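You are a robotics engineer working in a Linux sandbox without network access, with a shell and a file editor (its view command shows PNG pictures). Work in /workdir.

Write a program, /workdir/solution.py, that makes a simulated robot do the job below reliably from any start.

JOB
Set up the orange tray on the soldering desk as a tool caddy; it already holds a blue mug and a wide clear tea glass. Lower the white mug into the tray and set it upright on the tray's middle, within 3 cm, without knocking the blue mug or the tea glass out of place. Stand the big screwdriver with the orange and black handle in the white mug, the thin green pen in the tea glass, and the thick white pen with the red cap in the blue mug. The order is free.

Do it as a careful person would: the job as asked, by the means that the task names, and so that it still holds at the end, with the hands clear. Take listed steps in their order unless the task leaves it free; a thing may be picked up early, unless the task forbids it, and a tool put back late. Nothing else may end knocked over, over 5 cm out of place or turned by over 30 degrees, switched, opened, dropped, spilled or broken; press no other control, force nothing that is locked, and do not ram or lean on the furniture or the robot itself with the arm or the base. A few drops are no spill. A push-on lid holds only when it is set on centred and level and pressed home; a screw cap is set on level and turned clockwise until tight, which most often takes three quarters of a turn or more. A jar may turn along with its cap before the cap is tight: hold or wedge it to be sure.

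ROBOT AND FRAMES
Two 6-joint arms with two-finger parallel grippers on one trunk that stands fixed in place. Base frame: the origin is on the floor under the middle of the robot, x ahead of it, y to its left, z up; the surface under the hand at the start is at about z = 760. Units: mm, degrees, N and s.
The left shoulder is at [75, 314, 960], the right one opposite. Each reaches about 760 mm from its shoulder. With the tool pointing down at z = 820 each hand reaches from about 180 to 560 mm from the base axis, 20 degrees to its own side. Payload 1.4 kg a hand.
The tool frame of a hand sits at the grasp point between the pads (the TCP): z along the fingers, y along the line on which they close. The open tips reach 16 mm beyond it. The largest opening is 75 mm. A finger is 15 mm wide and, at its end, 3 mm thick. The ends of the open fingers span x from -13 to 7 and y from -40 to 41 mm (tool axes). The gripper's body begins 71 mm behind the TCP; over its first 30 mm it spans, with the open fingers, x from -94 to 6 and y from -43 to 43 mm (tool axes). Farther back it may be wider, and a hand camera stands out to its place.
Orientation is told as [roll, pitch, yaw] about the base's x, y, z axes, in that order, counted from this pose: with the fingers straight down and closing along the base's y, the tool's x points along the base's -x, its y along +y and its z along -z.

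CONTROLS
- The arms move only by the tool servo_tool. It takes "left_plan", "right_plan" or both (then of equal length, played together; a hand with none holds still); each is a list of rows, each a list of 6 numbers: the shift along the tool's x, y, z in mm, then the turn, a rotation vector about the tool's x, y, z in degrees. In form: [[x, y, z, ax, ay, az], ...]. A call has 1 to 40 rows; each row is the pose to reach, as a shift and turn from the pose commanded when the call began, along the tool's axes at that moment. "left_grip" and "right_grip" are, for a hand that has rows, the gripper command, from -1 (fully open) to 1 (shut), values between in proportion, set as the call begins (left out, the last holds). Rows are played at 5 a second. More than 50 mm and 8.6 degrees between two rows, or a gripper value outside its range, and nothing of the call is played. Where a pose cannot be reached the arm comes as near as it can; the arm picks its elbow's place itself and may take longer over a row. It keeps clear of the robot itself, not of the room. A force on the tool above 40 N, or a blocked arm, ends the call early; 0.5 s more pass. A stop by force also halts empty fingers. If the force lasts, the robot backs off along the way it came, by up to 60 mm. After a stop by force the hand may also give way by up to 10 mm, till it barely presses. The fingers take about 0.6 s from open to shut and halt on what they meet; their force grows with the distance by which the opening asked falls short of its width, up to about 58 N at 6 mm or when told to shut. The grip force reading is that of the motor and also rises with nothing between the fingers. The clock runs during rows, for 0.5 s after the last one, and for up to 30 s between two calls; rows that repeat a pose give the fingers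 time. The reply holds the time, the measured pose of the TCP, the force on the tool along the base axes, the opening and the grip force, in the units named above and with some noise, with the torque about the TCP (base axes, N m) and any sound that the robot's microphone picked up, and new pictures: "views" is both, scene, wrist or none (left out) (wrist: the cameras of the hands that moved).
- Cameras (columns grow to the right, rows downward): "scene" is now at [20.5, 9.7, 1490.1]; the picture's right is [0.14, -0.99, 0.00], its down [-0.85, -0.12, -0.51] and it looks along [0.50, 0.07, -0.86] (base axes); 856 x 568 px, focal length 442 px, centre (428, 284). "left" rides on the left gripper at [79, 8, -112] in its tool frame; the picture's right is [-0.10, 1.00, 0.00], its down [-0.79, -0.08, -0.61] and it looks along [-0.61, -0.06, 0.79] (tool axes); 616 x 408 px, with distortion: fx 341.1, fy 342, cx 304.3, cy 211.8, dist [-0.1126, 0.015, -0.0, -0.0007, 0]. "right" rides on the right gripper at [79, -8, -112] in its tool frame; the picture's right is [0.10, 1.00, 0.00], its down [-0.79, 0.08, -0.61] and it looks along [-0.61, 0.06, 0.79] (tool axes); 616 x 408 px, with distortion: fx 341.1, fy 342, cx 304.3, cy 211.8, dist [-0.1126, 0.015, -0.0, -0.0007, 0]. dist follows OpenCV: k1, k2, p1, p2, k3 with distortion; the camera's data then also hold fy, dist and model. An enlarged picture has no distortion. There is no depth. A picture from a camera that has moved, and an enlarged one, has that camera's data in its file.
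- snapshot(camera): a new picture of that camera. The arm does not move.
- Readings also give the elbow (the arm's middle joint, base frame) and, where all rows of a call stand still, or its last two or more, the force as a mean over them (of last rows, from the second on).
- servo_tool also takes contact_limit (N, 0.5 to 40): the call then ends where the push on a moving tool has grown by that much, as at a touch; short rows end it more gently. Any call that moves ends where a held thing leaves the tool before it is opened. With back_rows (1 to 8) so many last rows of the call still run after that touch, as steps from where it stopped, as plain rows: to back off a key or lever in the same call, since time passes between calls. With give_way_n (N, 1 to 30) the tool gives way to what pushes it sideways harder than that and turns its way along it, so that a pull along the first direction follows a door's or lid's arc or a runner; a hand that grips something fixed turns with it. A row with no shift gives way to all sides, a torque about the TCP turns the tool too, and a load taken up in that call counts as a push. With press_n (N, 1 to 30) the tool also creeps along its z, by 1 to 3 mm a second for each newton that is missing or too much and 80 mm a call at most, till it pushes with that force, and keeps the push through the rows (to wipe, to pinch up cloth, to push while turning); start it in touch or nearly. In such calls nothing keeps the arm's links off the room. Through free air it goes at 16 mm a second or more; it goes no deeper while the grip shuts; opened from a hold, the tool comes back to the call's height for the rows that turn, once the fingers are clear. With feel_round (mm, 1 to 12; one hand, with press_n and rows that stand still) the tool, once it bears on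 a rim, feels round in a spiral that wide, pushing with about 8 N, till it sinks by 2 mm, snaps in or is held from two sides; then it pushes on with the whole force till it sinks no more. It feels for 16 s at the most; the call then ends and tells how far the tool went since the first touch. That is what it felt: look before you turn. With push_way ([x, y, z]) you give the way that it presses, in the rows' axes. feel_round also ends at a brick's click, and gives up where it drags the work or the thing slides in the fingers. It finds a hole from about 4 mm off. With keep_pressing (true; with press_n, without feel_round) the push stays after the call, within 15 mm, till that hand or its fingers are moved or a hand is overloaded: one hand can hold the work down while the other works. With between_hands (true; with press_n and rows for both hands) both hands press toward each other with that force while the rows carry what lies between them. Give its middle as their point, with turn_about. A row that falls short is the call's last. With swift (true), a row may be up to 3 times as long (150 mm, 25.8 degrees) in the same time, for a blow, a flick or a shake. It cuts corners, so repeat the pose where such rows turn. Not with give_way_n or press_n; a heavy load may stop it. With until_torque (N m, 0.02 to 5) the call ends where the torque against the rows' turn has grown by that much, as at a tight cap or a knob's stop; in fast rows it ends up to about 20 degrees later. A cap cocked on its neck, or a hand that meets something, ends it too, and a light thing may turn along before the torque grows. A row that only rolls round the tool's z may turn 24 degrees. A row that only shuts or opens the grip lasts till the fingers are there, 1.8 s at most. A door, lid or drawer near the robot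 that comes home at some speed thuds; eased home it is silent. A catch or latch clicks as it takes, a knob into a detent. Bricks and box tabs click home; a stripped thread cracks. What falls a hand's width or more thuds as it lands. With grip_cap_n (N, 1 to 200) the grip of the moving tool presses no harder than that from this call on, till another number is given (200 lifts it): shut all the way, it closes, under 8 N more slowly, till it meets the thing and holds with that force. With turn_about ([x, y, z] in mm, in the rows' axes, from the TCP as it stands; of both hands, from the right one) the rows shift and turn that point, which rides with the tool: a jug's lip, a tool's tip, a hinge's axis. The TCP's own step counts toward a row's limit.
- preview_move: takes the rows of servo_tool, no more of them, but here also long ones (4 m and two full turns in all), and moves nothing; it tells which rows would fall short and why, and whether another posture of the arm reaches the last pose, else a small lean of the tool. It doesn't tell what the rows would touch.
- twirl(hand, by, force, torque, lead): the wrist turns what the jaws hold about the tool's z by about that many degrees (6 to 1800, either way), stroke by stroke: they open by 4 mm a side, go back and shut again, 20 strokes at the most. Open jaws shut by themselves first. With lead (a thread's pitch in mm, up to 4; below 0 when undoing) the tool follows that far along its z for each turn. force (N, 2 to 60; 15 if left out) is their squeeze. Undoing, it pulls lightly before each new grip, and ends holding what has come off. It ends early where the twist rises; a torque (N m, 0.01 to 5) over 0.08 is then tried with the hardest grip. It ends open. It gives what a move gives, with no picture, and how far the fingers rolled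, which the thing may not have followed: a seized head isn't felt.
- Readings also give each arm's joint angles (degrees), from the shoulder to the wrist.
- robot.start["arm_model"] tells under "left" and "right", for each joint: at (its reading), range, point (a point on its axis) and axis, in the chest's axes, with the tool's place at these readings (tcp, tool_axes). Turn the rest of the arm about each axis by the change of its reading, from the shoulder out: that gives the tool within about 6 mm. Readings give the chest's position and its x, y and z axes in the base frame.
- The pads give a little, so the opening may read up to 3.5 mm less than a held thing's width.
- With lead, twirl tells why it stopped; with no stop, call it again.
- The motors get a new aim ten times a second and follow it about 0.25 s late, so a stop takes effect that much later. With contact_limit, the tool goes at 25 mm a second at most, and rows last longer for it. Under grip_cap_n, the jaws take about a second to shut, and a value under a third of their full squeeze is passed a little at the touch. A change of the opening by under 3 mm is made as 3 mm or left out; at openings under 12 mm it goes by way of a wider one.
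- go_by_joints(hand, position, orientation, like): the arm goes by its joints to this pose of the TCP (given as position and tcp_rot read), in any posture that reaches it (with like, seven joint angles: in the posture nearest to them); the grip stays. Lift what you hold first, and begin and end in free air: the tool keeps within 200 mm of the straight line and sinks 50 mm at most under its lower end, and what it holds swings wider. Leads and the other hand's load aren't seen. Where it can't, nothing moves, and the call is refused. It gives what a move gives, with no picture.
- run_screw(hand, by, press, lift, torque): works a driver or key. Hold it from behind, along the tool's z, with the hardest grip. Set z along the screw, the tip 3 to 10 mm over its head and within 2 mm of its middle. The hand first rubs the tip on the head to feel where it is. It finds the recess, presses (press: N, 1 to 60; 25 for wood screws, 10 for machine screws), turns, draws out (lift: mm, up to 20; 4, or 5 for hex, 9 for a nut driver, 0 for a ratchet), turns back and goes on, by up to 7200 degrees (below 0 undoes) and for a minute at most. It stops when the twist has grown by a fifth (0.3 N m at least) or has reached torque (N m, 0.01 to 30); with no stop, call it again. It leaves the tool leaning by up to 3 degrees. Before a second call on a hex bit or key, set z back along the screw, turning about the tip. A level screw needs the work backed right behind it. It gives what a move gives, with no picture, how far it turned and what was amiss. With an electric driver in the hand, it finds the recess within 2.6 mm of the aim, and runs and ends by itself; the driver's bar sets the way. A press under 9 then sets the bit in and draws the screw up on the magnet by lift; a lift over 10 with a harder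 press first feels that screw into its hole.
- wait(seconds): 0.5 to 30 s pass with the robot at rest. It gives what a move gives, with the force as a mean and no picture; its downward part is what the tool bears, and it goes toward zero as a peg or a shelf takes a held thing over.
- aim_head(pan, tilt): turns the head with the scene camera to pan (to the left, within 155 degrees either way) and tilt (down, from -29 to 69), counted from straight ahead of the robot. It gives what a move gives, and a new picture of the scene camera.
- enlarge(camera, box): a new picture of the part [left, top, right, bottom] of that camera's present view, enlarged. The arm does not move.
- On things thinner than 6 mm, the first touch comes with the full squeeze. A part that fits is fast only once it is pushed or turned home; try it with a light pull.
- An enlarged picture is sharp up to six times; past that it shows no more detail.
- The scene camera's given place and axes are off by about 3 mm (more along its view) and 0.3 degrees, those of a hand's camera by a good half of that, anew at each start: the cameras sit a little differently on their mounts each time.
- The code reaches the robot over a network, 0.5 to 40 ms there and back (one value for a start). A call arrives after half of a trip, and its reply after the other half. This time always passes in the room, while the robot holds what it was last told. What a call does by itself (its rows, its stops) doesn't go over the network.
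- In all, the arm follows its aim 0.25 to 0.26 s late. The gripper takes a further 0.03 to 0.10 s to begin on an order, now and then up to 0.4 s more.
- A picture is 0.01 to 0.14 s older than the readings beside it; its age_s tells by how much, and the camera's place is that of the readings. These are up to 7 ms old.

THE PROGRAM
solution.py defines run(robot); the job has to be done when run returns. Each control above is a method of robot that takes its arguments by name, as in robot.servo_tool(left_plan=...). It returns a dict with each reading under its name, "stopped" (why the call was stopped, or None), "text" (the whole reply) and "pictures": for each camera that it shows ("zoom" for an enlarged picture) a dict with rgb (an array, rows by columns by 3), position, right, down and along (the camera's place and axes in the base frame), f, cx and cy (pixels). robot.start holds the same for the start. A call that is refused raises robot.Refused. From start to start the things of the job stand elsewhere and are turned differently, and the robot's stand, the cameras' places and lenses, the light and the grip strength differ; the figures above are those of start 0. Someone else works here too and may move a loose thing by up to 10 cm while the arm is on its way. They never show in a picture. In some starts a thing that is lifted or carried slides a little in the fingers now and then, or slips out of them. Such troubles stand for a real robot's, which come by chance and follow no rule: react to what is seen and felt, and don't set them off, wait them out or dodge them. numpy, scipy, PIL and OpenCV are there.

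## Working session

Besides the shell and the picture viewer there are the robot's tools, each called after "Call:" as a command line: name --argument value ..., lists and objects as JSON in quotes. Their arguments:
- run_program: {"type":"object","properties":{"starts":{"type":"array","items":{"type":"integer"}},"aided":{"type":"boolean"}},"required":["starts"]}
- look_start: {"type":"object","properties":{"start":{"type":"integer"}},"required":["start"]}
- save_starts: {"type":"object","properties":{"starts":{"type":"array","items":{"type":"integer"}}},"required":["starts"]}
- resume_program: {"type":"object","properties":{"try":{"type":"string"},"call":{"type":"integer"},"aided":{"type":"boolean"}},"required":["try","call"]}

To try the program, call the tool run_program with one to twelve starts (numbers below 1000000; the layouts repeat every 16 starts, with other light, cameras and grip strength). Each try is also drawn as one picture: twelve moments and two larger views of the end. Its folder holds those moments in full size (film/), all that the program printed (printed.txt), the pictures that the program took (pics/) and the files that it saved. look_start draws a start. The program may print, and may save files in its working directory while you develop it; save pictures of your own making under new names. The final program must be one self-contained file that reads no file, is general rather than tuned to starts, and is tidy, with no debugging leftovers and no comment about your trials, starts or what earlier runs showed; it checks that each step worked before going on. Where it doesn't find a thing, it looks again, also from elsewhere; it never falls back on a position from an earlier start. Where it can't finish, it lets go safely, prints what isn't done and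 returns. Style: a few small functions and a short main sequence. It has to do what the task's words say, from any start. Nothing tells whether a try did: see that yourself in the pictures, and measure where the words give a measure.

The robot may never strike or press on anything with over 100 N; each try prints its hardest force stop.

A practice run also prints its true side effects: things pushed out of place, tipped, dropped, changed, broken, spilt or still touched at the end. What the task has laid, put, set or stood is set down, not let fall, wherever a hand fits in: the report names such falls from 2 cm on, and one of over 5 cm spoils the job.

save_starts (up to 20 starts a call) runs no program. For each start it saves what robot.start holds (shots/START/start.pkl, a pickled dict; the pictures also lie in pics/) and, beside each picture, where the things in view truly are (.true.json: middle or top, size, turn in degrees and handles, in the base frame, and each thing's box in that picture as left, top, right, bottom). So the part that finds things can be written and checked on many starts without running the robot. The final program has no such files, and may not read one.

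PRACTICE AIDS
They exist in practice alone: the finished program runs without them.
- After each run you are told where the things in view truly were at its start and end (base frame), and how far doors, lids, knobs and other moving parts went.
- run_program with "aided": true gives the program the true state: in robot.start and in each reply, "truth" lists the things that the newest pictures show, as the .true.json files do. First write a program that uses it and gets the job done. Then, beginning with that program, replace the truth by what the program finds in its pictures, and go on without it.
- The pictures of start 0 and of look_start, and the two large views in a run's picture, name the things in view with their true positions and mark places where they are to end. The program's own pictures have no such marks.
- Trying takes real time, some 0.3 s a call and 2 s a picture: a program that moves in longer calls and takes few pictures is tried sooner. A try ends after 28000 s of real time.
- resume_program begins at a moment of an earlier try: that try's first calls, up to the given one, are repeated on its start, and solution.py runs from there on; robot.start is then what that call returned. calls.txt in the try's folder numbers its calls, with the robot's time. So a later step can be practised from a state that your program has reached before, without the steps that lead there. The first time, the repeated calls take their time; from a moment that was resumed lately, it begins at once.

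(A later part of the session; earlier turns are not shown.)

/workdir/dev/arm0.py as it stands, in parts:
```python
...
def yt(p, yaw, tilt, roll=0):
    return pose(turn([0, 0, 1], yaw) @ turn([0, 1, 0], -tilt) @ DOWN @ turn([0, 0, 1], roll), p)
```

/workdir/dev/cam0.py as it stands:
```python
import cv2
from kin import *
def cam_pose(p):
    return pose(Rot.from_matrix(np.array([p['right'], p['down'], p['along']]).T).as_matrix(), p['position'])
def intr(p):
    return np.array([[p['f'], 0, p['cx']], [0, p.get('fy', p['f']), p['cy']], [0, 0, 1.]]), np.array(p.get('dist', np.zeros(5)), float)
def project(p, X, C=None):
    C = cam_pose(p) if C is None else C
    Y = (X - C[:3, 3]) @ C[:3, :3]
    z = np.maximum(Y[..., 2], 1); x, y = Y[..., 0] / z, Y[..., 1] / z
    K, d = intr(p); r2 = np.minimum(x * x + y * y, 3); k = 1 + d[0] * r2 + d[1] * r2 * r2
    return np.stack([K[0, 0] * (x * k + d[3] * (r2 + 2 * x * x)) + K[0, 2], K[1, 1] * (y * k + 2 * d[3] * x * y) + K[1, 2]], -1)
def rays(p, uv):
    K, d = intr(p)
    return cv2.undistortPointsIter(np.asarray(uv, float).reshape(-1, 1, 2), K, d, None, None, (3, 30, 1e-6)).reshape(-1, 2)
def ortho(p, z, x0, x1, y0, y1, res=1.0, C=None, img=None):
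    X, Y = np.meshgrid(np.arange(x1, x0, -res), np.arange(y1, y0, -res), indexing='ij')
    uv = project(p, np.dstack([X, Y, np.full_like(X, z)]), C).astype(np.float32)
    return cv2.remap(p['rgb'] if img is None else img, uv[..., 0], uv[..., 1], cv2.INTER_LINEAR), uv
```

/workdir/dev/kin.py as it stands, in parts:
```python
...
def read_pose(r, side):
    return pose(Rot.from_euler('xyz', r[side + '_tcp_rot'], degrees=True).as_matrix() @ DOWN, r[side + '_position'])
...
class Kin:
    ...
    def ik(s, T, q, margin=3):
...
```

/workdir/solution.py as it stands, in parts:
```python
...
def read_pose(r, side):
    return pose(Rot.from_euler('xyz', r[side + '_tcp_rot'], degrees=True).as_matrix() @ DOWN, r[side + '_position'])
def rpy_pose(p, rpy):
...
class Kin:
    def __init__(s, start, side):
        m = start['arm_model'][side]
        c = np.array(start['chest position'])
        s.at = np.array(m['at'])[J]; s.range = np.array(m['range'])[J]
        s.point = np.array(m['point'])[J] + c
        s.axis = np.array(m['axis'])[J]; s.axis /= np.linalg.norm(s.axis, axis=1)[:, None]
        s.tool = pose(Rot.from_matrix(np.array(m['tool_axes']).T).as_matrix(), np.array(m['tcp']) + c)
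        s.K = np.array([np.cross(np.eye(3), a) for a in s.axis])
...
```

Call:
run_program --starts '[0]'

```text
start 0: the program ran to its end; ended at 46 s after 37 calls; force stops 0; side effects: none; picture: runs/004_start0/film.png
truly, at the start (base frame, mm): mug middle [496.0, 386.0, 807.0], turned 0.0 degrees; dispatch tray top [495.0, 101.0, 763.0], turned -90.0 degrees; pen middle [467.0, -289.0, 765.0], turned 130.0 degrees; tea glass middle [504.0, 2.0, 809.0], turned -90.0 degrees; cross screwdriver middle [581.0, -108.0, 775.0], turned -5.0 degrees; flux pen middle [384.0, -132.0, 767.0], turned -54.0 degrees; mug middle [513.0, 198.0, 810.0], turned 0.0 degrees; cracked ballast board middle [450.0, -450.0, 772.0], turned -90.0 degrees; rechargeable cell middle [630.0, -390.0, 785.0], turned -90.0 degrees; desk spares drawer middle [488.0, -500.0, 659.0], slid to 0.0 (shut 0.0, open 312.0); new lamp module middle [450.0, -600.0, 790.0], turned -90.0 degrees; white projector lens shutter middle [742.0, -346.0, 815.0], slid to 0.0 (shut 0.0, open 66.0); brass wool pot middle [645.0, 450.0, 769.0], turned -90.0 degrees; black meter probe middle [735.0, -450.0, 767.0], turned 0.0 degrees; white projector focus dial middle [800.0, -340.0, 868.0], turned to 0.0 degrees (shut 0.0, open 120.0); soldering iron power switch middle [650.0, 760.0, 788.0], turned to -7.0 degrees (shut -7.0, open 7.0)
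truly, at the end (base frame, mm): mug middle [496.0, 386.0, 807.0], turned 0.0 degrees; dispatch tray top [495.0, 101.0, 763.0], turned -90.0 degrees; pen middle [467.0, -289.0, 765.0], turned 130.0 degrees; tea glass middle [504.0, 2.0, 809.0], turned -90.0 degrees; cross screwdriver middle [581.0, -108.0, 775.0], turned -5.0 degrees; flux pen middle [384.0, -132.0, 767.0], turned -54.0 degrees; mug middle [513.0, 198.0, 810.0], turned 0.0 degrees; cracked ballast board middle [450.0, -450.0, 772.0], turned -90.0 degrees; rechargeable cell middle [630.0, -390.0, 785.0], turned -90.0 degrees; desk spares drawer middle [488.0, -500.0, 659.0], slid to 0.0 (shut 0.0, open 312.0); flat rechargeable cell middle [640.0, -430.0, 785.0], turned -90.0 degrees; new lamp module middle [450.0, -600.0, 790.0], turned -90.0 degrees; white projector lens shutter middle [742.0, -346.0, 815.0], slid to 0.0 (shut 0.0, open 66.0); multimeter range dial middle [705.0, -520.0, 806.0], turned to 0.0 degrees (shut 0.0, open 120.0); black meter probe middle [735.0, -450.0, 767.0], turned 0.0 degrees; white projector focus dial middle [800.0, -340.0, 868.0], turned to 0.0 degrees (shut 0.0, open 120.0)
truly, parts that move: desk spares drawer slides from 0 (shut) to 312 (open) mm: 0 at the start, 0 to 0 on the way, 0 at the end; white projector lens shutter slides from 0 (shut) to 66 (open) mm: 0 at the start, 0 to 0 on the way, 0 at the end; white projector focus dial turns from 0 (shut) to 120 (open) degrees: 0 at the start, 0 to 0 on the way, 0 at the end; soldering iron power switch turns from -7 (shut) to 7 (open) degrees: -7 at the start, -7 to -7 on the way, -7 at the end; air conditioner remote battery lid turns from 0 (shut) to 105 (open) degrees: -0 at the start, -0 to -0 on the way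, -0 at the end; solder spool reel turns from 0 (shut) to 360 (open) degrees: 0 at the start, 0 to 0 on the way, 0 at the end; multimeter range dial turns from 0 (shut) to 120 (open) degrees: 0 at the start, 0 to 0 on the way, 0 at the end
no ik [ 330.   80. 1020.]
no ik [ 330.   80. 1020.]
grip -1 74.6 0.1 16.1 [400.1, -298.3, 969.9]
grip -0.6 59.7 0.1 17.4 [399.6, -298.5, 970.0]
grip -0.3 48.6 0.0 18.7 [400.1, -298.5, 970.0]
grip 0 37.6 0.0 20.1 [399.6, -298.6, 970.1]
grip 0.3 26.5 0.1 21.4 [400.1, -298.6, 970.2]
grip 0.6 14.6 0.1 22.7 [399.6, -298.7, 970.3]
grip 0.8 7.1 0.1 23.8 [400.1, -298.7, 970.3]
grip 1 0.0 43.3 24.9 [399.6, -298.7, 970.4]
grip 0.2 29.9 0.1 26.2 [400.1, -298.7, 970.4]
above [398.2, -330.3, 809.6] [0.6, 0.7, 1.8] 28.8
t: 29.7
 [397.5, -330.6, 807.8] [1.4, 0.5, -1.4] stopped in row 2 (right hand): the force on the tool changed by as much as was asked; the commanded pose now lies on the row's line, as far along as the tool got
above [400.7, -330.0, 811.1] [-4.8, 1.3, -0.3] 31.5
t: 34.1
 [404.9, -329.9, 775.5] [-0.3, -0.1, 0.2] stopped in row 10 (right hand): the force on the tool changed by as much as was asked; the commanded pose now lies on the row's line, as far along as the tool got
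above [400.1, -330.0, 809.7] [0.0, -1.3, -2.0] 35.9
[402.7, -330.3, 808.7] [0.8, 0.1, -1.0] [-0.1, -0.6, -0.2]
[405.6, -330.0, 807.6] [2.7, 0.0, 1.7] [-0.2, -1.3, -0.2]
[407.0, -330.2, 805.8] [0.5, 0.1, 1.9] [-0.2, -1.8, -0.2]
[406.3, -329.9, 799.9] [-1.1, -0.1, 2.4] [-0.2, -1.6, -0.1]
[407.1, -330.5, 794.5] [0.5, -0.8, 1.3] [-0.2, -1.6, -0.2]
[407.7, -330.7, 789.9] [0.0, 0.2, 2.6] [-0.2, -1.7, -0.3]
[408.0, -330.2, 784.5] [0.1, 0.3, 2.1] [-0.2, -1.7, -0.2]
[408.5, -330.0, 779.0] [1.4, -0.7, 1.9] [-0.2, -1.7, -0.1]
[407.4, -330.9, 775.3] [-0.9, 0.4, 4.9] [-0.2, -1.7, -0.3]
[407.6, -330.4, 775.2] [-2.5, -0.1, 4.5] [-0.2, -1.7, -0.2]
[407.6, -330.5, 774.9] [-3.3, 0.2, 8.4] [-0.2, -1.7, -0.2]
[407.4, -331.1, 774.5] [-4.0, 0.2, 9.8] [-0.2, -1.7, -0.3]
```

```bash
cd /workdir/dev && cat > t2.py <<'EOF'
from kin import *
import pickle
exec(open('arm0.py').read())
np.set_printoptions(precision=1, suppress=True, linewidth=170)
import re
src=open('e2.py').read()
P=eval(re.findall(r'in (\[\(\(400, -300, 930.*?\)\]):',src,re.S)[0])
for s in (0,4):
    log=pickle.load(open(f'../runs/003_start{s}/log.pkl','rb'))
    st=log[0][1]; k=Kin(st,'right')
    C=read_pose(st,'right'); C=yt([200,-560,960],-50,0)
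    prev=log[1][1]
    for (tag,r),a in zip([l for l in log if l[0]=='right'],P):
        C=C@np.linalg.inv(read_pose(prev,'right'))@yt(*a)
        q=np.array(r['right_joint angles'])[J]; q0=np.array(prev['right_joint angles'])[J]
        qc=k.ik(C,q); qm=k.ik(read_pose(r,'right'),q)
        if s==0 or a[2]==50: print('move',(q-q0).round(),'cmd-meas',qc-qm,'pos',C[:3,3]-r['right_position'],r['right_wrist_force'])
        prev=r
EOF
python3 t2.py
```

```text
move [61. 10. -8. -2. -1. 10.] cmd-meas [-0.1  0.4 -0.6 -0.1  0.2 -0. ] pos [ 3.2 -1.5 -0.2] [-5.1, 0.0, -1.9]
move [ -5.   3.  12. -16.   0.  36.] cmd-meas [-0.3  0.4  0.1 -0.1  0.   0.1] pos [-0.9 -1.8 -2.8] [-1.8, 1.4, 2.1]
move [-3. -4.  8. -3.  0. 37.] cmd-meas [-0.2 -0.8  0.2 -0.  -0.1  0.4] pos [ 0.6 -0.8  3.5] [-1.1, 0.6, -1.7]
move [  11.    3.   -7.    2.   -0. -108.] cmd-meas [ 0.3  0.4 -0.4  0.2 -0.  -0.3] pos [ 0.7  1.4 -0.7] [-2.2, -0.8, -0.2]
move [  3.  -3.   6.  -2.   0. -38.] cmd-meas [ 0.2 -0.8  0.2 -0.1 -0.  -0.3] pos [1.3 1.2 3.8] [3.4, 0.3, -0.8]
move [-7.  4. -9.  3. -0. 72.] cmd-meas [-0.3  0.5 -0.7  0.3 -0.   0.3] pos [ 1.9 -1.3 -0.5] [-5.4, 0.2, -0.7]
move [  2.  17. -27.  11.   0.   3.] cmd-meas [ 0.3  0.9 -0.6  0.4  0.1  0.5] pos [-0.4  2.1 -3.7] [-4.3, 0.3, 0.3]
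move [  1. -11.  20. -27.   1.   0.] cmd-meas [ 0.2 -0.8  0.9 -1.   0.3  0.2] pos [0.4 1.1 2. ] [3.5, -0.1, 0.4]
move [  7.  14. -22.  40.   1.  -8.] cmd-meas [ 0.2  0.5 -0.2  0.   0.1 -0.3] pos [ 0.   0.6 -2.2] [-5.0, -0.8, -0.3]
move [ -6. -19.  29. -24. -26. -82.] cmd-meas [-0.2 -0.8  0.4 -0.3 -0.5 -0.4] pos [ 1.  -0.1  3.8] [7.4, -0.2, 0.0]
move [18.  7. -8.  7. 43. 19.] cmd-meas [ 0.1  0.6 -0.7  0.4  0.3 -0. ] pos [ 1.2  0.2 -1. ] [-5.2, -3.6, -0.9]
move [-35.  -1.   4.  -3. -37. 142.] cmd-meas [-0.2 -0.5  0.1 -0.  -0.6  0.5] pos [ 1.3 -0.3  3.5] [0.2, -0.2, -1.0]
move [ 29. -11.  -7.   2.  18. -73.] cmd-meas [ 0.3 -1.1 -0.1  0.1  0.5 -0.3] pos [0.7 0.8 7.5] [0.5, -0.1, -2.2]
move [ 20.   2. -12.  -2.   1.  -1.] cmd-meas [ 0.   0.8 -0.7  0.   0.2 -0.4] pos [ 2.5  1.  -2.1] [-2.6, -2.0, -1.5]
move [ -0. -11.  22. -24.  -0.  -0.] cmd-meas [-0.2 -0.5  0.1 -0.1 -0.3 -0.3] pos [ 0.6 -0.9  3.5] [5.4, 6.1, 2.8]
move [ -0. -11.  20. -24.  -0.   0.] cmd-meas [-0.2 -0.5  0.2 -0.6 -0.3 -0.2] pos [ 1.2 -0.6  3.7] [1.8, 2.7, 1.2]
move [  7.  29. -46.  15.   0.   0.] cmd-meas [ 0.1  0.7 -0.1 -0.1  0.  -0.1] pos [ 0.   1.5 -5.5] [-2.5, -3.2, 0.2]
move [  0.   2.   8. -10.   0.   0.] cmd-meas [ 0.2  1.   0.1 -0.5 -0.1 -0.1] pos [-1.1  2.  -9.4] [1.1, 1.2, 1.3]
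move [  7.  10. -21.   1.   0.   0.] cmd-meas [ 0.   1.1 -0.9  0.3 -0.1 -0.1] pos [ 1.1  1.8 -6.4] [-4.4, -4.7, -0.9]
move [ -6. -10.  11.   9.  -0.  -0.] cmd-meas [-0.3 -0.7  0.1  0.9 -0.3 -0.1] pos [-1.  -3.9  4.3] [3.9, 4.4, 1.4]
move [ -8. -23.  27.  10.  -1.  -0.] cmd-meas [-0.3 -0.2 -0.1  0.6 -0.3 -0.2] pos [-0.4 -2.6  1.2] [3.3, 2.7, 0.7]
move [-35.  10. -11.  36.   0.   0.] cmd-meas [-0.1  1.  -1.1  0.4 -0.  -0. ] pos [ 3.1 -0.9 -1.3] [-4.8, 0.0, -1.6]
move [ -0. -11.  20. -25.  -0.   0.] cmd-meas [-0.4 -0.7  0.6 -0.7 -0.2 -0. ] pos [ 0.7 -2.   2.9] [3.1, 3.0, 0.8]
move [  7.  28. -43.  13.   0.   0.] cmd-meas [ 0.2  1.5 -2.4  1.7  0.1  0.1] pos [ 1.3  3.7 -2.4] [-4.8, -4.6, -2.0]
move [ 0.  4.  4. -6.  0.  0.] cmd-meas [ 0.3  1.  -0.1 -0.1  0.1  0.1] pos [-1.5  2.2 -8.7] [-2.4, -2.6, 0.2]
move [ -7. -11.  13.   8.  -1.  -0.] cmd-meas [-0.1 -0.7  0.5  0.5  0.  -0.2] pos [-1.8 -3.4  2.3] [4.3, 5.0, 0.4]
```

```bash
cd /workdir/dev && python3 -c "
import pickle,cv2,numpy as np
log=pickle.load(open('../runs/003_start8/log.pkl','rb'))
Z=[r['pictures']['zoom']['rgb'] for t,r in log if t=='zoom']
Lw=[r['pictures']['left']['rgb'] for t,r in log if t=='left']
Rw=[r['pictures']['right']['rgb'] for t,r in log if t=='right']
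f=lambda a:cv2.resize(a,(616,408),interpolation=cv2.INTER_AREA)
im=np.vstack([np.hstack([f(Z[1]),f(Z[3]),f(Z[5])]),np.hstack([Lw[0],Lw[5],Rw[0]])])
cv2.imwrite('../pics/a.png',im[...,::-1])
"
```

```text
(no output)
```

View /workdir/pics/a.png

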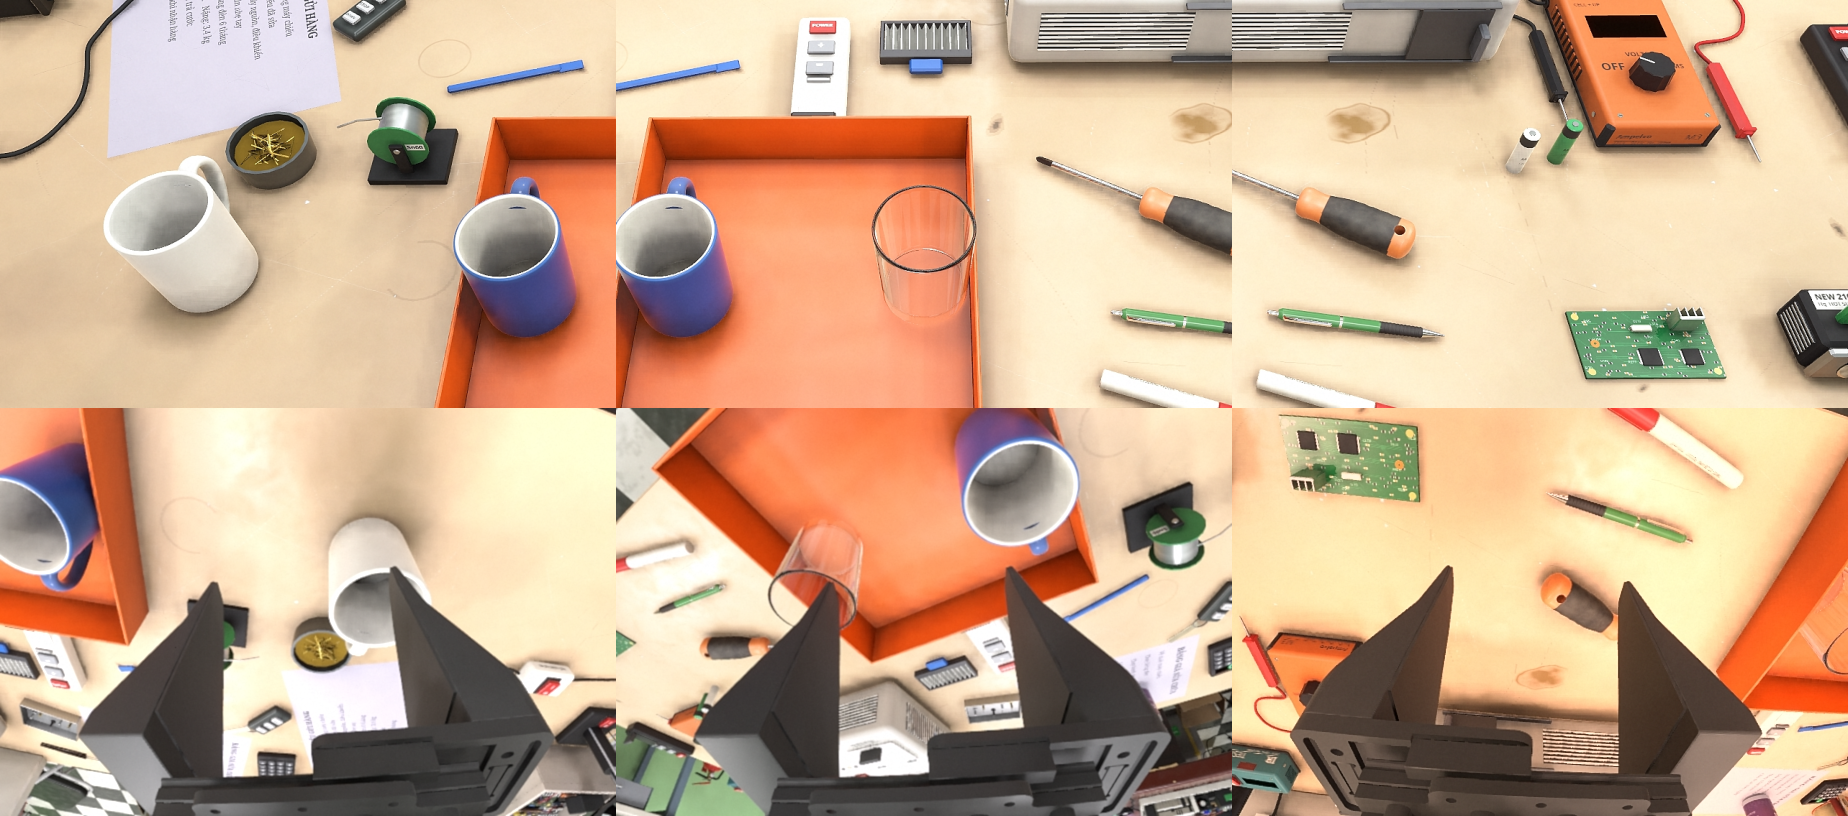

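```bash
cd /workdir
cd dev && cat > p1_arm.py <<'EOF'
"""Sets up the orange tray as a tool caddy.  Units are mm and degrees; poses are 4x4 matrices in the base frame."""
import itertools

import cv2
import numpy as np
from numpy.linalg import inv, norm
from scipy.spatial.transform import Rotation

UP = np.array([0.0, 0.0, 1.0])
DESK = 760.0


class Setback(Exception):
    """A step did not work; the hand lets go safely and the step is begun anew."""


# ---------------------------------------------------------------- geometry

def turn(axes, degrees):
    return Rotation.from_euler(axes, degrees, degrees=True).as_matrix()


def pose(rot=np.eye(3), at=(0, 0, 0)):
    rot, at = np.asarray(rot), np.asarray(at)
    out = np.zeros(np.broadcast_shapes(rot.shape[:-2], at.shape[:-1]) + (4, 4))
    out[..., :3, :3], out[..., :3, 3], out[..., 3, 3] = rot, at, 1
    return out


def to_pose(row):
    """The pose of [shift, rotation vector]."""
    return pose(Rotation.from_rotvec(row[..., 3:], degrees=True).as_matrix(), row[..., :3])


def to_row(matrix):
    return np.concatenate([matrix[..., :3, 3], Rotation.from_matrix(matrix[..., :3, :3]).as_rotvec(degrees=True)], -1)


def moved(matrix, points):
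    return points @ np.swapaxes(matrix[..., :3, :3], -1, -2) + matrix[..., None, :3, 3]


def raised(matrix, height):
    return pose(at=height * UP) @ matrix


def unit(vectors):
    return vectors / np.maximum(norm(vectors, axis=-1, keepdims=True), 1e-9)


def ring(count):
    angles = np.arange(count) * 2 * np.pi / count
    return np.stack([np.cos(angles), np.sin(angles), 0 * angles], -1)


def hand_pose(at, heading, tilt):
    """Fingers down, then tilted outward along the heading."""
    return pose(turn("ZY", [heading, -tilt]) @ np.diag([-1.0, 1.0, -1.0]), at)


# ---------------------------------------------------------------- the arms

JOINT_RANGE = np.array([(-100, 100), (-88, 118), (14, 175), (-88, 88), (-88, 88), (-118, 118)])
UPPER_ARM, FOREARM, FOREARM_BEND, WRIST_LINK = 264.0, 252.2, 13.76, 74.1
WRIST_TO_TOOL = pose(turn("Y", 90), (166.3, 0, -44.0))


class Arm:
    """One arm.  Poses given and returned are of the true hand, which lies at the read pose times self.slack."""

    def __init__(self, robot, side):
        self.robot, self.side, self.reading = robot, side, robot.start
        self.sign = 1 if side == "left" else -1
        self.base = np.array(robot.start["chest position"]) + (60, 300 * self.sign, 0)
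        self.slack = np.eye(4)
        self.command = self.read_pose()

    def read_pose(self):
        return pose(turn("xyz", self.reading[self.side + "_tcp_rot"]) @ np.diag([-1.0, 1.0, -1.0]),
                    self.reading[self.side + "_position"])

    @property
    def hand(self):
        return self.read_pose() @ self.slack

    @property
    def opening(self):
        return self.reading[self.side + "_width"]

    def joints(self, hands):
        """Joint angles for hand poses, and by how many degrees they stay inside their ranges."""
        wrist = hands @ inv(WRIST_TO_TOOL @ self.slack)
        x, y, z = (wrist[..., :3, 3] - self.base).T
        swing = np.degrees(np.arctan2(y, x))
        pitch, side, roll = Rotation.from_matrix(turn("Z", -swing[..., None]) @ wrist[..., :3, :3]).as_euler("YZX").T
        out, up = np.hypot(x, y) - 20 - WRIST_LINK * np.cos(pitch), z + WRIST_LINK * np.sin(pitch)
        bend = np.arccos(np.clip((out ** 2 + up ** 2 - UPPER_ARM ** 2 - FOREARM ** 2) / (2 * UPPER_ARM * FOREARM), -1, 1))
        shoulder = np.degrees(np.arctan2(out, up) - np.arctan2(FOREARM * np.sin(bend), UPPER_ARM + FOREARM * np.cos(bend)))
        elbow = np.degrees(bend) + FOREARM_BEND
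        angles = np.stack([swing, shoulder, elbow, np.degrees(pitch) + 90 - shoulder - elbow,
                           np.degrees(side), np.degrees(roll)], -1)
        margin = np.minimum(angles - JOINT_RANGE[:, 0], JOINT_RANGE[:, 1] - angles) - (0, 0, 12, 0, 0, 0)
        return angles, margin.min(-1)

    def hands(self, angles):
        """Hand poses for rows of joint angles."""
        swing, shoulder, elbow, wrist, side, roll = angles.T
        pitch = shoulder + elbow + wrist - 90
        lean = np.radians([shoulder, shoulder + elbow - FOREARM_BEND, pitch + 90]).T
        links = (UPPER_ARM, FOREARM, WRIST_LINK)
        at = np.stack([20 + np.sin(lean) @ links, 0 * swing, np.cos(lean) @ links], -1)
        return (pose(turn("Z", swing[:, None]), self.base) @ pose(turn("YZX", np.stack([pitch, side, roll], -1)), at)
                @ WRIST_TO_TOOL @ self.slack)

    def play(self, commands, **options):
        """Plays commanded poses and returns why the arm stopped early, if it did."""
        for first in range(0, len(commands), 40):
            part = np.array(commands[first:first + 40])
            plan = {self.side + "_plan": to_row(inv(self.command) @ part).round(3).tolist()}
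            self.reading = self.robot.servo_tool(**plan, **options)
            self.command = part[-1]
            if self.reading["stopped"] or norm(self.command[:3, 3] - self.read_pose()[:3, 3]) > 30:
                self.command = self.read_pose()
                return self.reading["stopped"] or "the arm fell short"
        return None

    def follow(self, hands):
        stopped = self.play(hands @ inv(self.slack))
        if stopped:
            raise Setback(stopped)

    def glide(self, goal, step=15, **options):
        """Moves straight to a pose nearby, counted from where the hand has come to rest."""
        row = to_row(self.slack @ inv(self.hand) @ goal @ inv(self.slack))
        count = int(max(norm(row[:3]) / step, norm(row[3:]) / 4)) + 1
        return self.play(self.command @ to_pose(row * np.linspace(0, 1, count + 1)[1:, None]), **options)

    def settle(self, goal, within=3.0, step=15):
        """Glides to the goal and makes up for what the soft joints leave undone."""
        for _ in range(4):
            stopped = self.glide(goal, step)
            if stopped:
                raise Setback(stopped)
            if norm(self.hand[:3, 3] - goal[:3, 3]) < within:
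                break

    def set_opening(self, width, force=200):
        self.play([self.command] * (6 if width == 0 else 2), grip_cap_n=force, **{self.side + "_grip": 1 - width / 37.5})

    def sweep(self, goal, bow=0):
        """Hand poses along an eased move in joint space; the shoulder leans back by bow on the way, which lifts the hand."""
        start, end = self.joints(self.hand)[0], self.joints(goal)[0]
        for count in range(2, 120):
            share = 0.5 - 0.5 * np.cos(np.linspace(0, np.pi, count + 1))[:, None]
            arch = np.minimum(1, 1.5 * np.sin(np.pi * share)) * (0, bow, 0, 0, 0, 0)
            hands = self.hands(start + share * (end - start) - arch)
            steps = to_row(inv(hands[:-1]) @ hands[1:])
            if norm(steps[:, :3], axis=1).max() < 35 and norm(steps[:, 3:], axis=1).max() < 6.5:
                break
        return hands[1:]
EOF
cat > t3.py <<'EOF'
exec(open('p1_arm.py').read())
import pickle
log=pickle.load(open('../runs/003_start4/log.pkl','rb'))
class R: start=log[0][1]
for t,r in log[8::3]:
    a=Arm(R,t); a.reading=r
    q,m=a.joints(a.hand); print(q.round(1),m.round(),r[t+'_joint angles'],np.abs(a.hands(q[None])[0]-a.hand).max().round(4))
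print(a.joints(np.array([a.hand,a.hand]))[0].shape)
EOF
python3 t3.py
cat > e4.py <<'EOF'
import pickle
LOG = []
def zoom_at(robot, cam, X, half):
    Y = (np.array(X) - cam['position']); z = Y @ cam['along']
    u, v = cam['cx'] + cam['f'] * (Y @ cam['right']) / z, cam['cy'] + cam['f'] * (Y @ cam['down']) / z
    h = half * cam['f'] / z
    return robot.enlarge(camera='scene', box=[int(u - 1.5 * h), int(v - h), int(u + 1.5 * h), int(v + h)])
def run(robot):
    L, R = Arm(robot, 'left'), Arm(robot, 'right')
    L.follow(L.sweep(hand_pose([200, 560, 960], 50, 0)))
    cam = robot.aim_head(pan=0, tilt=55)['pictures']['scene']
    best = []
    for px in (350, 400, 450, 500, 550):
        for py in (-200, -100, 0, 100):
            for pz in (1000, 1050, 1100):
                p = np.array([px, py, pz], float); y = unit(p - cam['position']); a = unit(np.cross(UP, y)); b = np.cross(y, a)
                for an in range(0, 180, 15):
                    z = a * np.cos(np.radians(an)) + b * np.sin(np.radians(an))
                    for sg in (1, -1):
                        T = pose(np.array([np.cross(sg * y, z), sg * y, z]).T, p); best.append((R.joints(T)[1] - an / 5, len(best), T))
    T = max(best)[2]; print(max(best)[0], T.round(2))
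    R.follow(R.sweep(hand_pose([400, -300, 1000], 0, 30)))
    R.follow(R.sweep(T)); R.set_opening(0, 10); R.settle(T)
    LOG.append(('side', R.reading, zoom_at(robot, cam, T[:3, 3] - 60 * T[:3, 2], 110)))
    T = T @ pose(at=(-44, 0, 0)) @ pose(turn('Z', -80 * np.sign(R.joints(T)[0][5]))) @ pose(at=(44, 0, 0))
    R.follow(R.sweep(T)); R.set_opening(40); R.settle(T)
    LOG.append(('front', R.reading, zoom_at(robot, cam, T[:3, 3] - 60 * T[:3, 2], 110)))
    pickle.dump(LOG, open('log.pkl', 'wb'))
EOF
cat p1_arm.py e4.py > ../solution.py
```

```text
Traceback (most recent call last):
  File "/workdir/dev/t3.py", line 7, in <module>
    q,m=a.joints(a.hand); print(q.round(1),m.round(),r[t+'_joint angles'],np.abs(a.hands(q[None])[0]-a.hand).max().round(4))
        ~~~~~~~~^^^^^^^^
  File "<string>", line 100, in joints
ValueError: all input arrays must have the same shape
```

Call:
run_program --starts '[0]'

```text
start 0: the program crashed; ended at 0 s after 0 calls; force stops 0; side effects: none; picture: runs/005_start0/film.png
truly, at the start (base frame, mm): mug middle [496.0, 386.0, 807.0], turned 0.0 degrees; dispatch tray top [495.0, 101.0, 763.0], turned -90.0 degrees; pen middle [467.0, -289.0, 765.0], turned 130.0 degrees; tea glass middle [504.0, 2.0, 809.0], turned -90.0 degrees; cross screwdriver middle [581.0, -108.0, 775.0], turned -5.0 degrees; flux pen middle [384.0, -132.0, 767.0], turned -54.0 degrees; mug middle [513.0, 198.0, 810.0], turned 0.0 degrees; cracked ballast board middle [450.0, -450.0, 772.0], turned -90.0 degrees; rechargeable cell middle [630.0, -390.0, 785.0], turned -90.0 degrees; desk spares drawer middle [488.0, -500.0, 659.0], slid to 0.0 (shut 0.0, open 312.0); new lamp module middle [450.0, -600.0, 790.0], turned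 -90.0 degrees; white projector lens shutter middle [742.0, -346.0, 815.0], slid to 0.0 (shut 0.0, open 66.0); brass wool pot middle [645.0, 450.0, 769.0], turned -90.0 degrees; black meter probe middle [735.0, -450.0, 767.0], turned 0.0 degrees; white projector focus dial middle [800.0, -340.0, 868.0], turned to 0.0 degrees (shut 0.0, open 120.0); soldering iron power switch middle [650.0, 760.0, 788.0], turned to -7.0 degrees (shut -7.0, open 7.0)
truly, at the end (base frame, mm): mug middle [496.0, 386.0, 807.0], turned 0.0 degrees; dispatch tray top [495.0, 101.0, 763.0], turned -90.0 degrees; pen middle [467.0, -289.0, 765.0], turned 130.0 degrees; tea glass middle [504.0, 2.0, 809.0], turned -90.0 degrees; cross screwdriver middle [581.0, -108.0, 775.0], turned -5.0 degrees; flux pen middle [384.0, -132.0, 767.0], turned -54.0 degrees; mug middle [513.0, 198.0, 810.0], turned 0.0 degrees; cracked ballast board middle [450.0, -450.0, 772.0], turned -90.0 degrees; rechargeable cell middle [630.0, -390.0, 785.0], turned -90.0 degrees; desk spares drawer middle [488.0, -500.0, 659.0], slid to 0.0 (shut 0.0, open 312.0); new lamp module middle [450.0, -600.0, 790.0], turned -90.0 degrees; white projector lens shutter middle [742.0, -346.0, 815.0], slid to 0.0 (shut 0.0, open 66.0); brass wool pot middle [645.0, 450.0, 769.0], turned -90.0 degrees; black meter probe middle [735.0, -450.0, 767.0], turned 0.0 degrees; white projector focus dial middle [800.0, -340.0, 868.0], turned to 0.0 degrees (shut 0.0, open 120.0); soldering iron power switch middle [650.0, 760.0, 788.0], turned to -7.0 degrees (shut -7.0, open 7.0)
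truly, parts that move: desk spares drawer slides from 0 (shut) to 312 (open) mm: 0 at the start, 0 to 0 on the way, 0 at the end; white projector lens shutter slides from 0 (shut) to 66 (open) mm: 0 at the start, 0 to 0 on the way, 0 at the end; white projector focus dial turns from 0 (shut) to 120 (open) degrees: 0 at the start, 0 to 0 on the way, 0 at the end; soldering iron power switch turns from -7 (shut) to 7 (open) degrees: -7 at the start, -7 to -7 on the way, -7 at the end
Traceback (most recent call last):
  File "solution.py", line 170, in run
    L.follow(L.sweep(hand_pose([200, 560, 960], 50, 0)))
             ~~~~~~~^^^^^^^^^^^^^^^^^^^^^^^^^^^^^^^^^^^
  File "solution.py", line 152, in sweep
    start, end = self.joints(self.hand)[0], self.joints(goal)[0]
                 ~~~~~~~~~~~^^^^^^^^^^^
  File "solution.py", line 100, in joints
    angles = np.stack([swing, shoulder, elbow, np.degrees(pitch) + 90 - shoulder - elbow,
ValueError: all input arrays must have the same shape
```

```bash
cd /workdir/dev && python3 - <<'EOF'
s=open('p1_arm.py').read()
s=s.replace('''def turn(axes, degrees):
    return Rotation.from_euler(axes, degrees, degrees=True).as_matrix()
''','''def turn(axes, *degrees):
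    """Rotation matrices from one angle, or array of angles, for each axis."""
    angles = np.stack(np.broadcast_arrays(*degrees), -1)
    return Rotation.from_euler(axes, angles.reshape(-1, len(axes)), degrees=True).as_matrix().reshape(angles.shape[:-1] + (3, 3))
''')
s=s.replace('turn("ZY", [heading, -tilt])','turn("ZY", heading, -tilt)').replace('turn("xyz", self.reading','turn("xyz", *self.reading')
s=s.replace('turn("Z", -swing[..., None])','turn("Z", -swing)').replace('turn("Z", swing[:, None])','turn("Z", swing)').replace('turn("YZX", np.stack([pitch, side, roll], -1))','turn("YZX", pitch, side, roll)')
open('p1_arm.py','w').write(s)
EOF
python3 t3.py && cat p1_arm.py e4.py > ../solution.py
```

```text
[ 0.1 23.8 85.5 70.5  0.5  0. ] 18.0 [0.1, 23.9, 0.0, 85.5, 70.4, 89.5, 0.0] 0.0
[  3.8  26.3  99.   54.1  -0.1 -35.3] 34.0 [3.8, 26.3, 0.0, 98.9, 54.1, 90.1, -35.2] 0.0
[ 2.1 45.2 68.3 66.3  0.1  2.7] 22.0 [2.1, 45.3, 0.0, 68.2, 66.3, 89.9, 2.6] 0.0
[  3.4  29.3  96.1  54.6  24.4 -86.7] 31.0 [3.4, 29.4, 0.0, 96.0, 54.6, 65.6, -86.7] 0.0
[15.3 23.2 87.4 59.9  0.1  1.3] 28.0 [15.2, 23.2, 0.0, 87.4, 59.8, 89.9, 1.2] 0.0
[ 34.8   4.8 116.    9.4   0.3  -0.3] 47.0 [34.7, 4.8, 0.0, 116.1, 9.3, 89.7, -0.3] 0.0
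[49.4 47.6 56.8 15.9 -1.   0.6] 31.0 [49.3, 47.6, 0.0, 56.9, 15.8, 90.9, 0.6] 0.0
[ 0.3 25.4 84.2 70.3 -0.1 -0.1] 18.0 [0.3, 25.4, 0.0, 84.2, 70.3, 90.1, -0.1] 0.0
[  8.4  19.8  93.8  49.7 -12.2  36.8] 38.0 [-8.4, 19.9, 0.0, 93.8, 49.7, 77.8, -36.8] 0.0
[-24.3  24.1  76.4  70.3   0.1   0.5] 18.0 [24.3, 24.1, 0.0, 76.4, 70.2, 90.1, -0.5] 0.0
(2, 6)
```

Call:
run_program --starts '[0]'

```text
start 0: the program ran to its end; ended at 26 s after 11 calls; force stops 0; side effects: none; picture: runs/006_start0/film.png
truly, at the start (base frame, mm): mug middle [496.0, 386.0, 807.0], turned 0.0 degrees; dispatch tray top [495.0, 101.0, 763.0], turned -90.0 degrees; pen middle [467.0, -289.0, 765.0], turned 130.0 degrees; tea glass middle [504.0, 2.0, 809.0], turned -90.0 degrees; cross screwdriver middle [581.0, -108.0, 775.0], turned -5.0 degrees; flux pen middle [384.0, -132.0, 767.0], turned -54.0 degrees; mug middle [513.0, 198.0, 810.0], turned 0.0 degrees; cracked ballast board middle [450.0, -450.0, 772.0], turned -90.0 degrees; rechargeable cell middle [630.0, -390.0, 785.0], turned -90.0 degrees; desk spares drawer middle [488.0, -500.0, 659.0], slid to 0.0 (shut 0.0, open 312.0); new lamp module middle [450.0, -600.0, 790.0], turned -90.0 degrees; white projector lens shutter middle [742.0, -346.0, 815.0], slid to 0.0 (shut 0.0, open 66.0); brass wool pot middle [645.0, 450.0, 769.0], turned -90.0 degrees; black meter probe middle [735.0, -450.0, 767.0], turned 0.0 degrees; white projector focus dial middle [800.0, -340.0, 868.0], turned to 0.0 degrees (shut 0.0, open 120.0); soldering iron power switch middle [650.0, 760.0, 788.0], turned to -7.0 degrees (shut -7.0, open 7.0)
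truly, at the end (base frame, mm): mug middle [496.0, 386.0, 807.0], turned 0.0 degrees; dispatch tray top [495.0, 101.0, 763.0], turned -90.0 degrees; pen middle [467.0, -289.0, 765.0], turned 130.0 degrees; tea glass middle [504.0, 2.0, 809.0], turned -90.0 degrees; cross screwdriver middle [581.0, -108.0, 775.0], turned -5.0 degrees; flux pen middle [384.0, -132.0, 767.0], turned -54.0 degrees; mug middle [513.0, 198.0, 810.0], turned 0.0 degrees; dispatch tray middle [495.0, 101.0, 790.0], turned -90.0 degrees; air conditioner remote battery lid middle [666.0, 100.0, 793.0], turned to -0.0 degrees (shut 0.0, open 105.0); air conditioner remote down button middle [731.0, 100.0, 787.0], slid to -0.0 (shut 0.0, open 3.0); solder spool reel middle [645.0, 325.0, 800.0], turned to 0.0 degrees (shut 0.0, open 360.0); air conditioner remote middle [725.0, 100.0, 772.0], turned -90.0 degrees; air conditioner remote up button middle [758.0, 100.0, 787.0], slid to -0.0 (shut 0.0, open 3.0); air conditioner remote power button middle [785.0, 100.0, 787.0], slid to -0.0 (shut 0.0, open 3.0); solder spool middle [645.0, 335.0, 790.0], turned -90.0 degrees; pry stick middle [744.0, 246.0, 763.0], turned -75.0 degrees
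truly, parts that move: desk spares drawer slides from 0 (shut) to 312 (open) mm: 0 at the start, 0 to 0 on the way, 0 at the end; white projector lens shutter slides from 0 (shut) to 66 (open) mm: 0 at the start, 0 to 0 on the way, 0 at the end; white projector focus dial turns from 0 (shut) to 120 (open) degrees: 0 at the start, 0 to 0 on the way, 0 at the end; soldering iron power switch turns from -7 (shut) to 7 (open) degrees: -7 at the start, -7 to -7 on the way, -7 at the end; white projector lamp cover turns from 0 (shut) to 105 (open) degrees: -0 at the start, -0 to -0 on the way, -0 at the end; air conditioner remote battery lid turns from 0 (shut) to 105 (open) degrees: -0 at the start, -0 to -0 on the way, -0 at the end; air conditioner remote down button slides from 0 (shut) to 3 (open) mm: -0 at the start, -0 to -0 on the way, -0 at the end; solder spool reel turns from 0 (shut) to 360 (open) degrees: 0 at the start, 0 to 0 on the way, 0 at the end
22.56804471364631 [[-6.9e-01 -7.2e-01 -5.0e-02  4.5e+02]
 [ 1.0e-01 -1.7e-01  9.8e-01  1.0e+02]
 [-7.1e-01  6.7e-01  1.9e-01  1.1e+03]
 [ 0.0e+00  0.0e+00  0.0e+00  1.0e+00]]
```

```bash
cd /workdir; d=$(ls -d runs/*_start0 | tail -1); python3 -c "
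import pickle,cv2,numpy as np
log=pickle.load(open('$d/log.pkl','rb'))
ims=[]
for t,r,z in log:
    p=z['pictures']['zoom']; im=(255*(p['rgb']/255.)**0.6).astype(np.uint8); print(p['f'],r['right_position'],r['right_width'])
    ims.append(im[...,::-1])
cv2.imwrite('pics/a.png',np.hstack(ims))"
```

```text
1496.2 [450.5, 98.8, 1100.7] 0.7
1590.9 [506.6, 103.8, 1096.1] 39.6
```

View /workdir/pics/a.png

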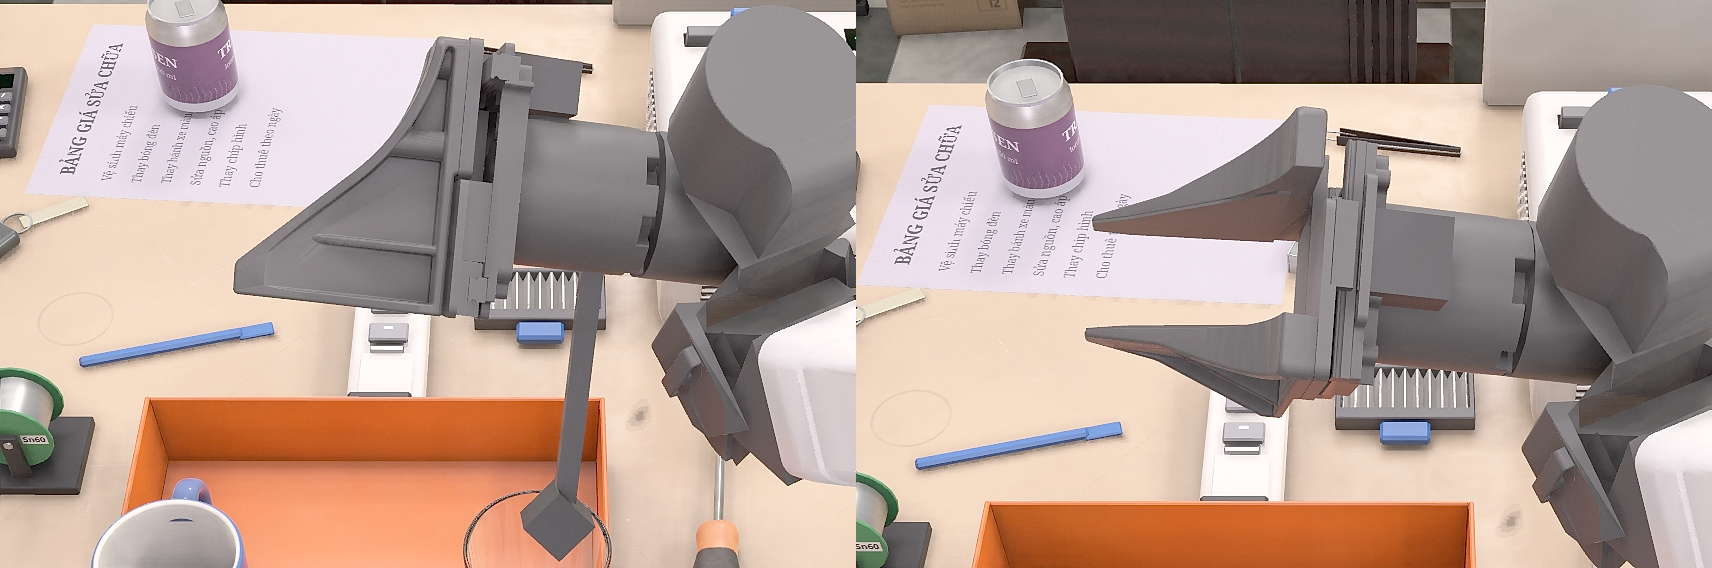

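```bash
cd /workdir
cd dev && cat > t4.py <<'EOF'
from cam0 import *
import pickle,json
rows=[]
for s,zi in ((4,5),(8,5),(0,5)):
    log=pickle.load(open(f'../runs/003_start{s}/log.pkl','rb'))
    Z=[r['pictures']['zoom'] for t,r in log if t=='zoom']
    T={t['name']:t for t in json.load(open(f'../shots/{s}/pics/000_scene.true.json'))['things']}
    row=[]
    for n in ('cross screwdriver','pen','flux pen'):
        t=T[n]; c=np.array(t['centre']); a=np.radians(t['yaw']); u=np.array([np.cos(a),np.sin(a),0])
        p=min(Z,key=lambda p:np.abs((project(p,np.array([c-70*u,c+70*u]))-(428,284))/(428,284)).max())
        nn=np.cross(u,c-p['position']); nn/=np.linalg.norm(nn)
        S,W=np.meshgrid(np.arange(-115,115,.4),np.arange(-28,28,.4))
        uv=project(p,c+S[...,None]*u+W[...,None]*nn).astype(np.float32)
        im=cv2.remap(p['rgb'],uv[...,0],uv[...,1],cv2.INTER_CUBIC)
        for k in range(-110,111,10): cv2.line(im,(int((k+115)*2.5),0),(int((k+115)*2.5),14 if k%50==0 else 6),(0,0,255),1)
        for k in range(-20,21,10): cv2.line(im,(0,int((k+28)*2.5)),(10,int((k+28)*2.5)),(0,0,255),1)
        row.append(im)
    rows.append(np.hstack(row))
cv2.imwrite('../pics/a.png',np.vstack(rows)[...,::-1])
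EOF
python3 t4.py
```

```text
(no output)
```

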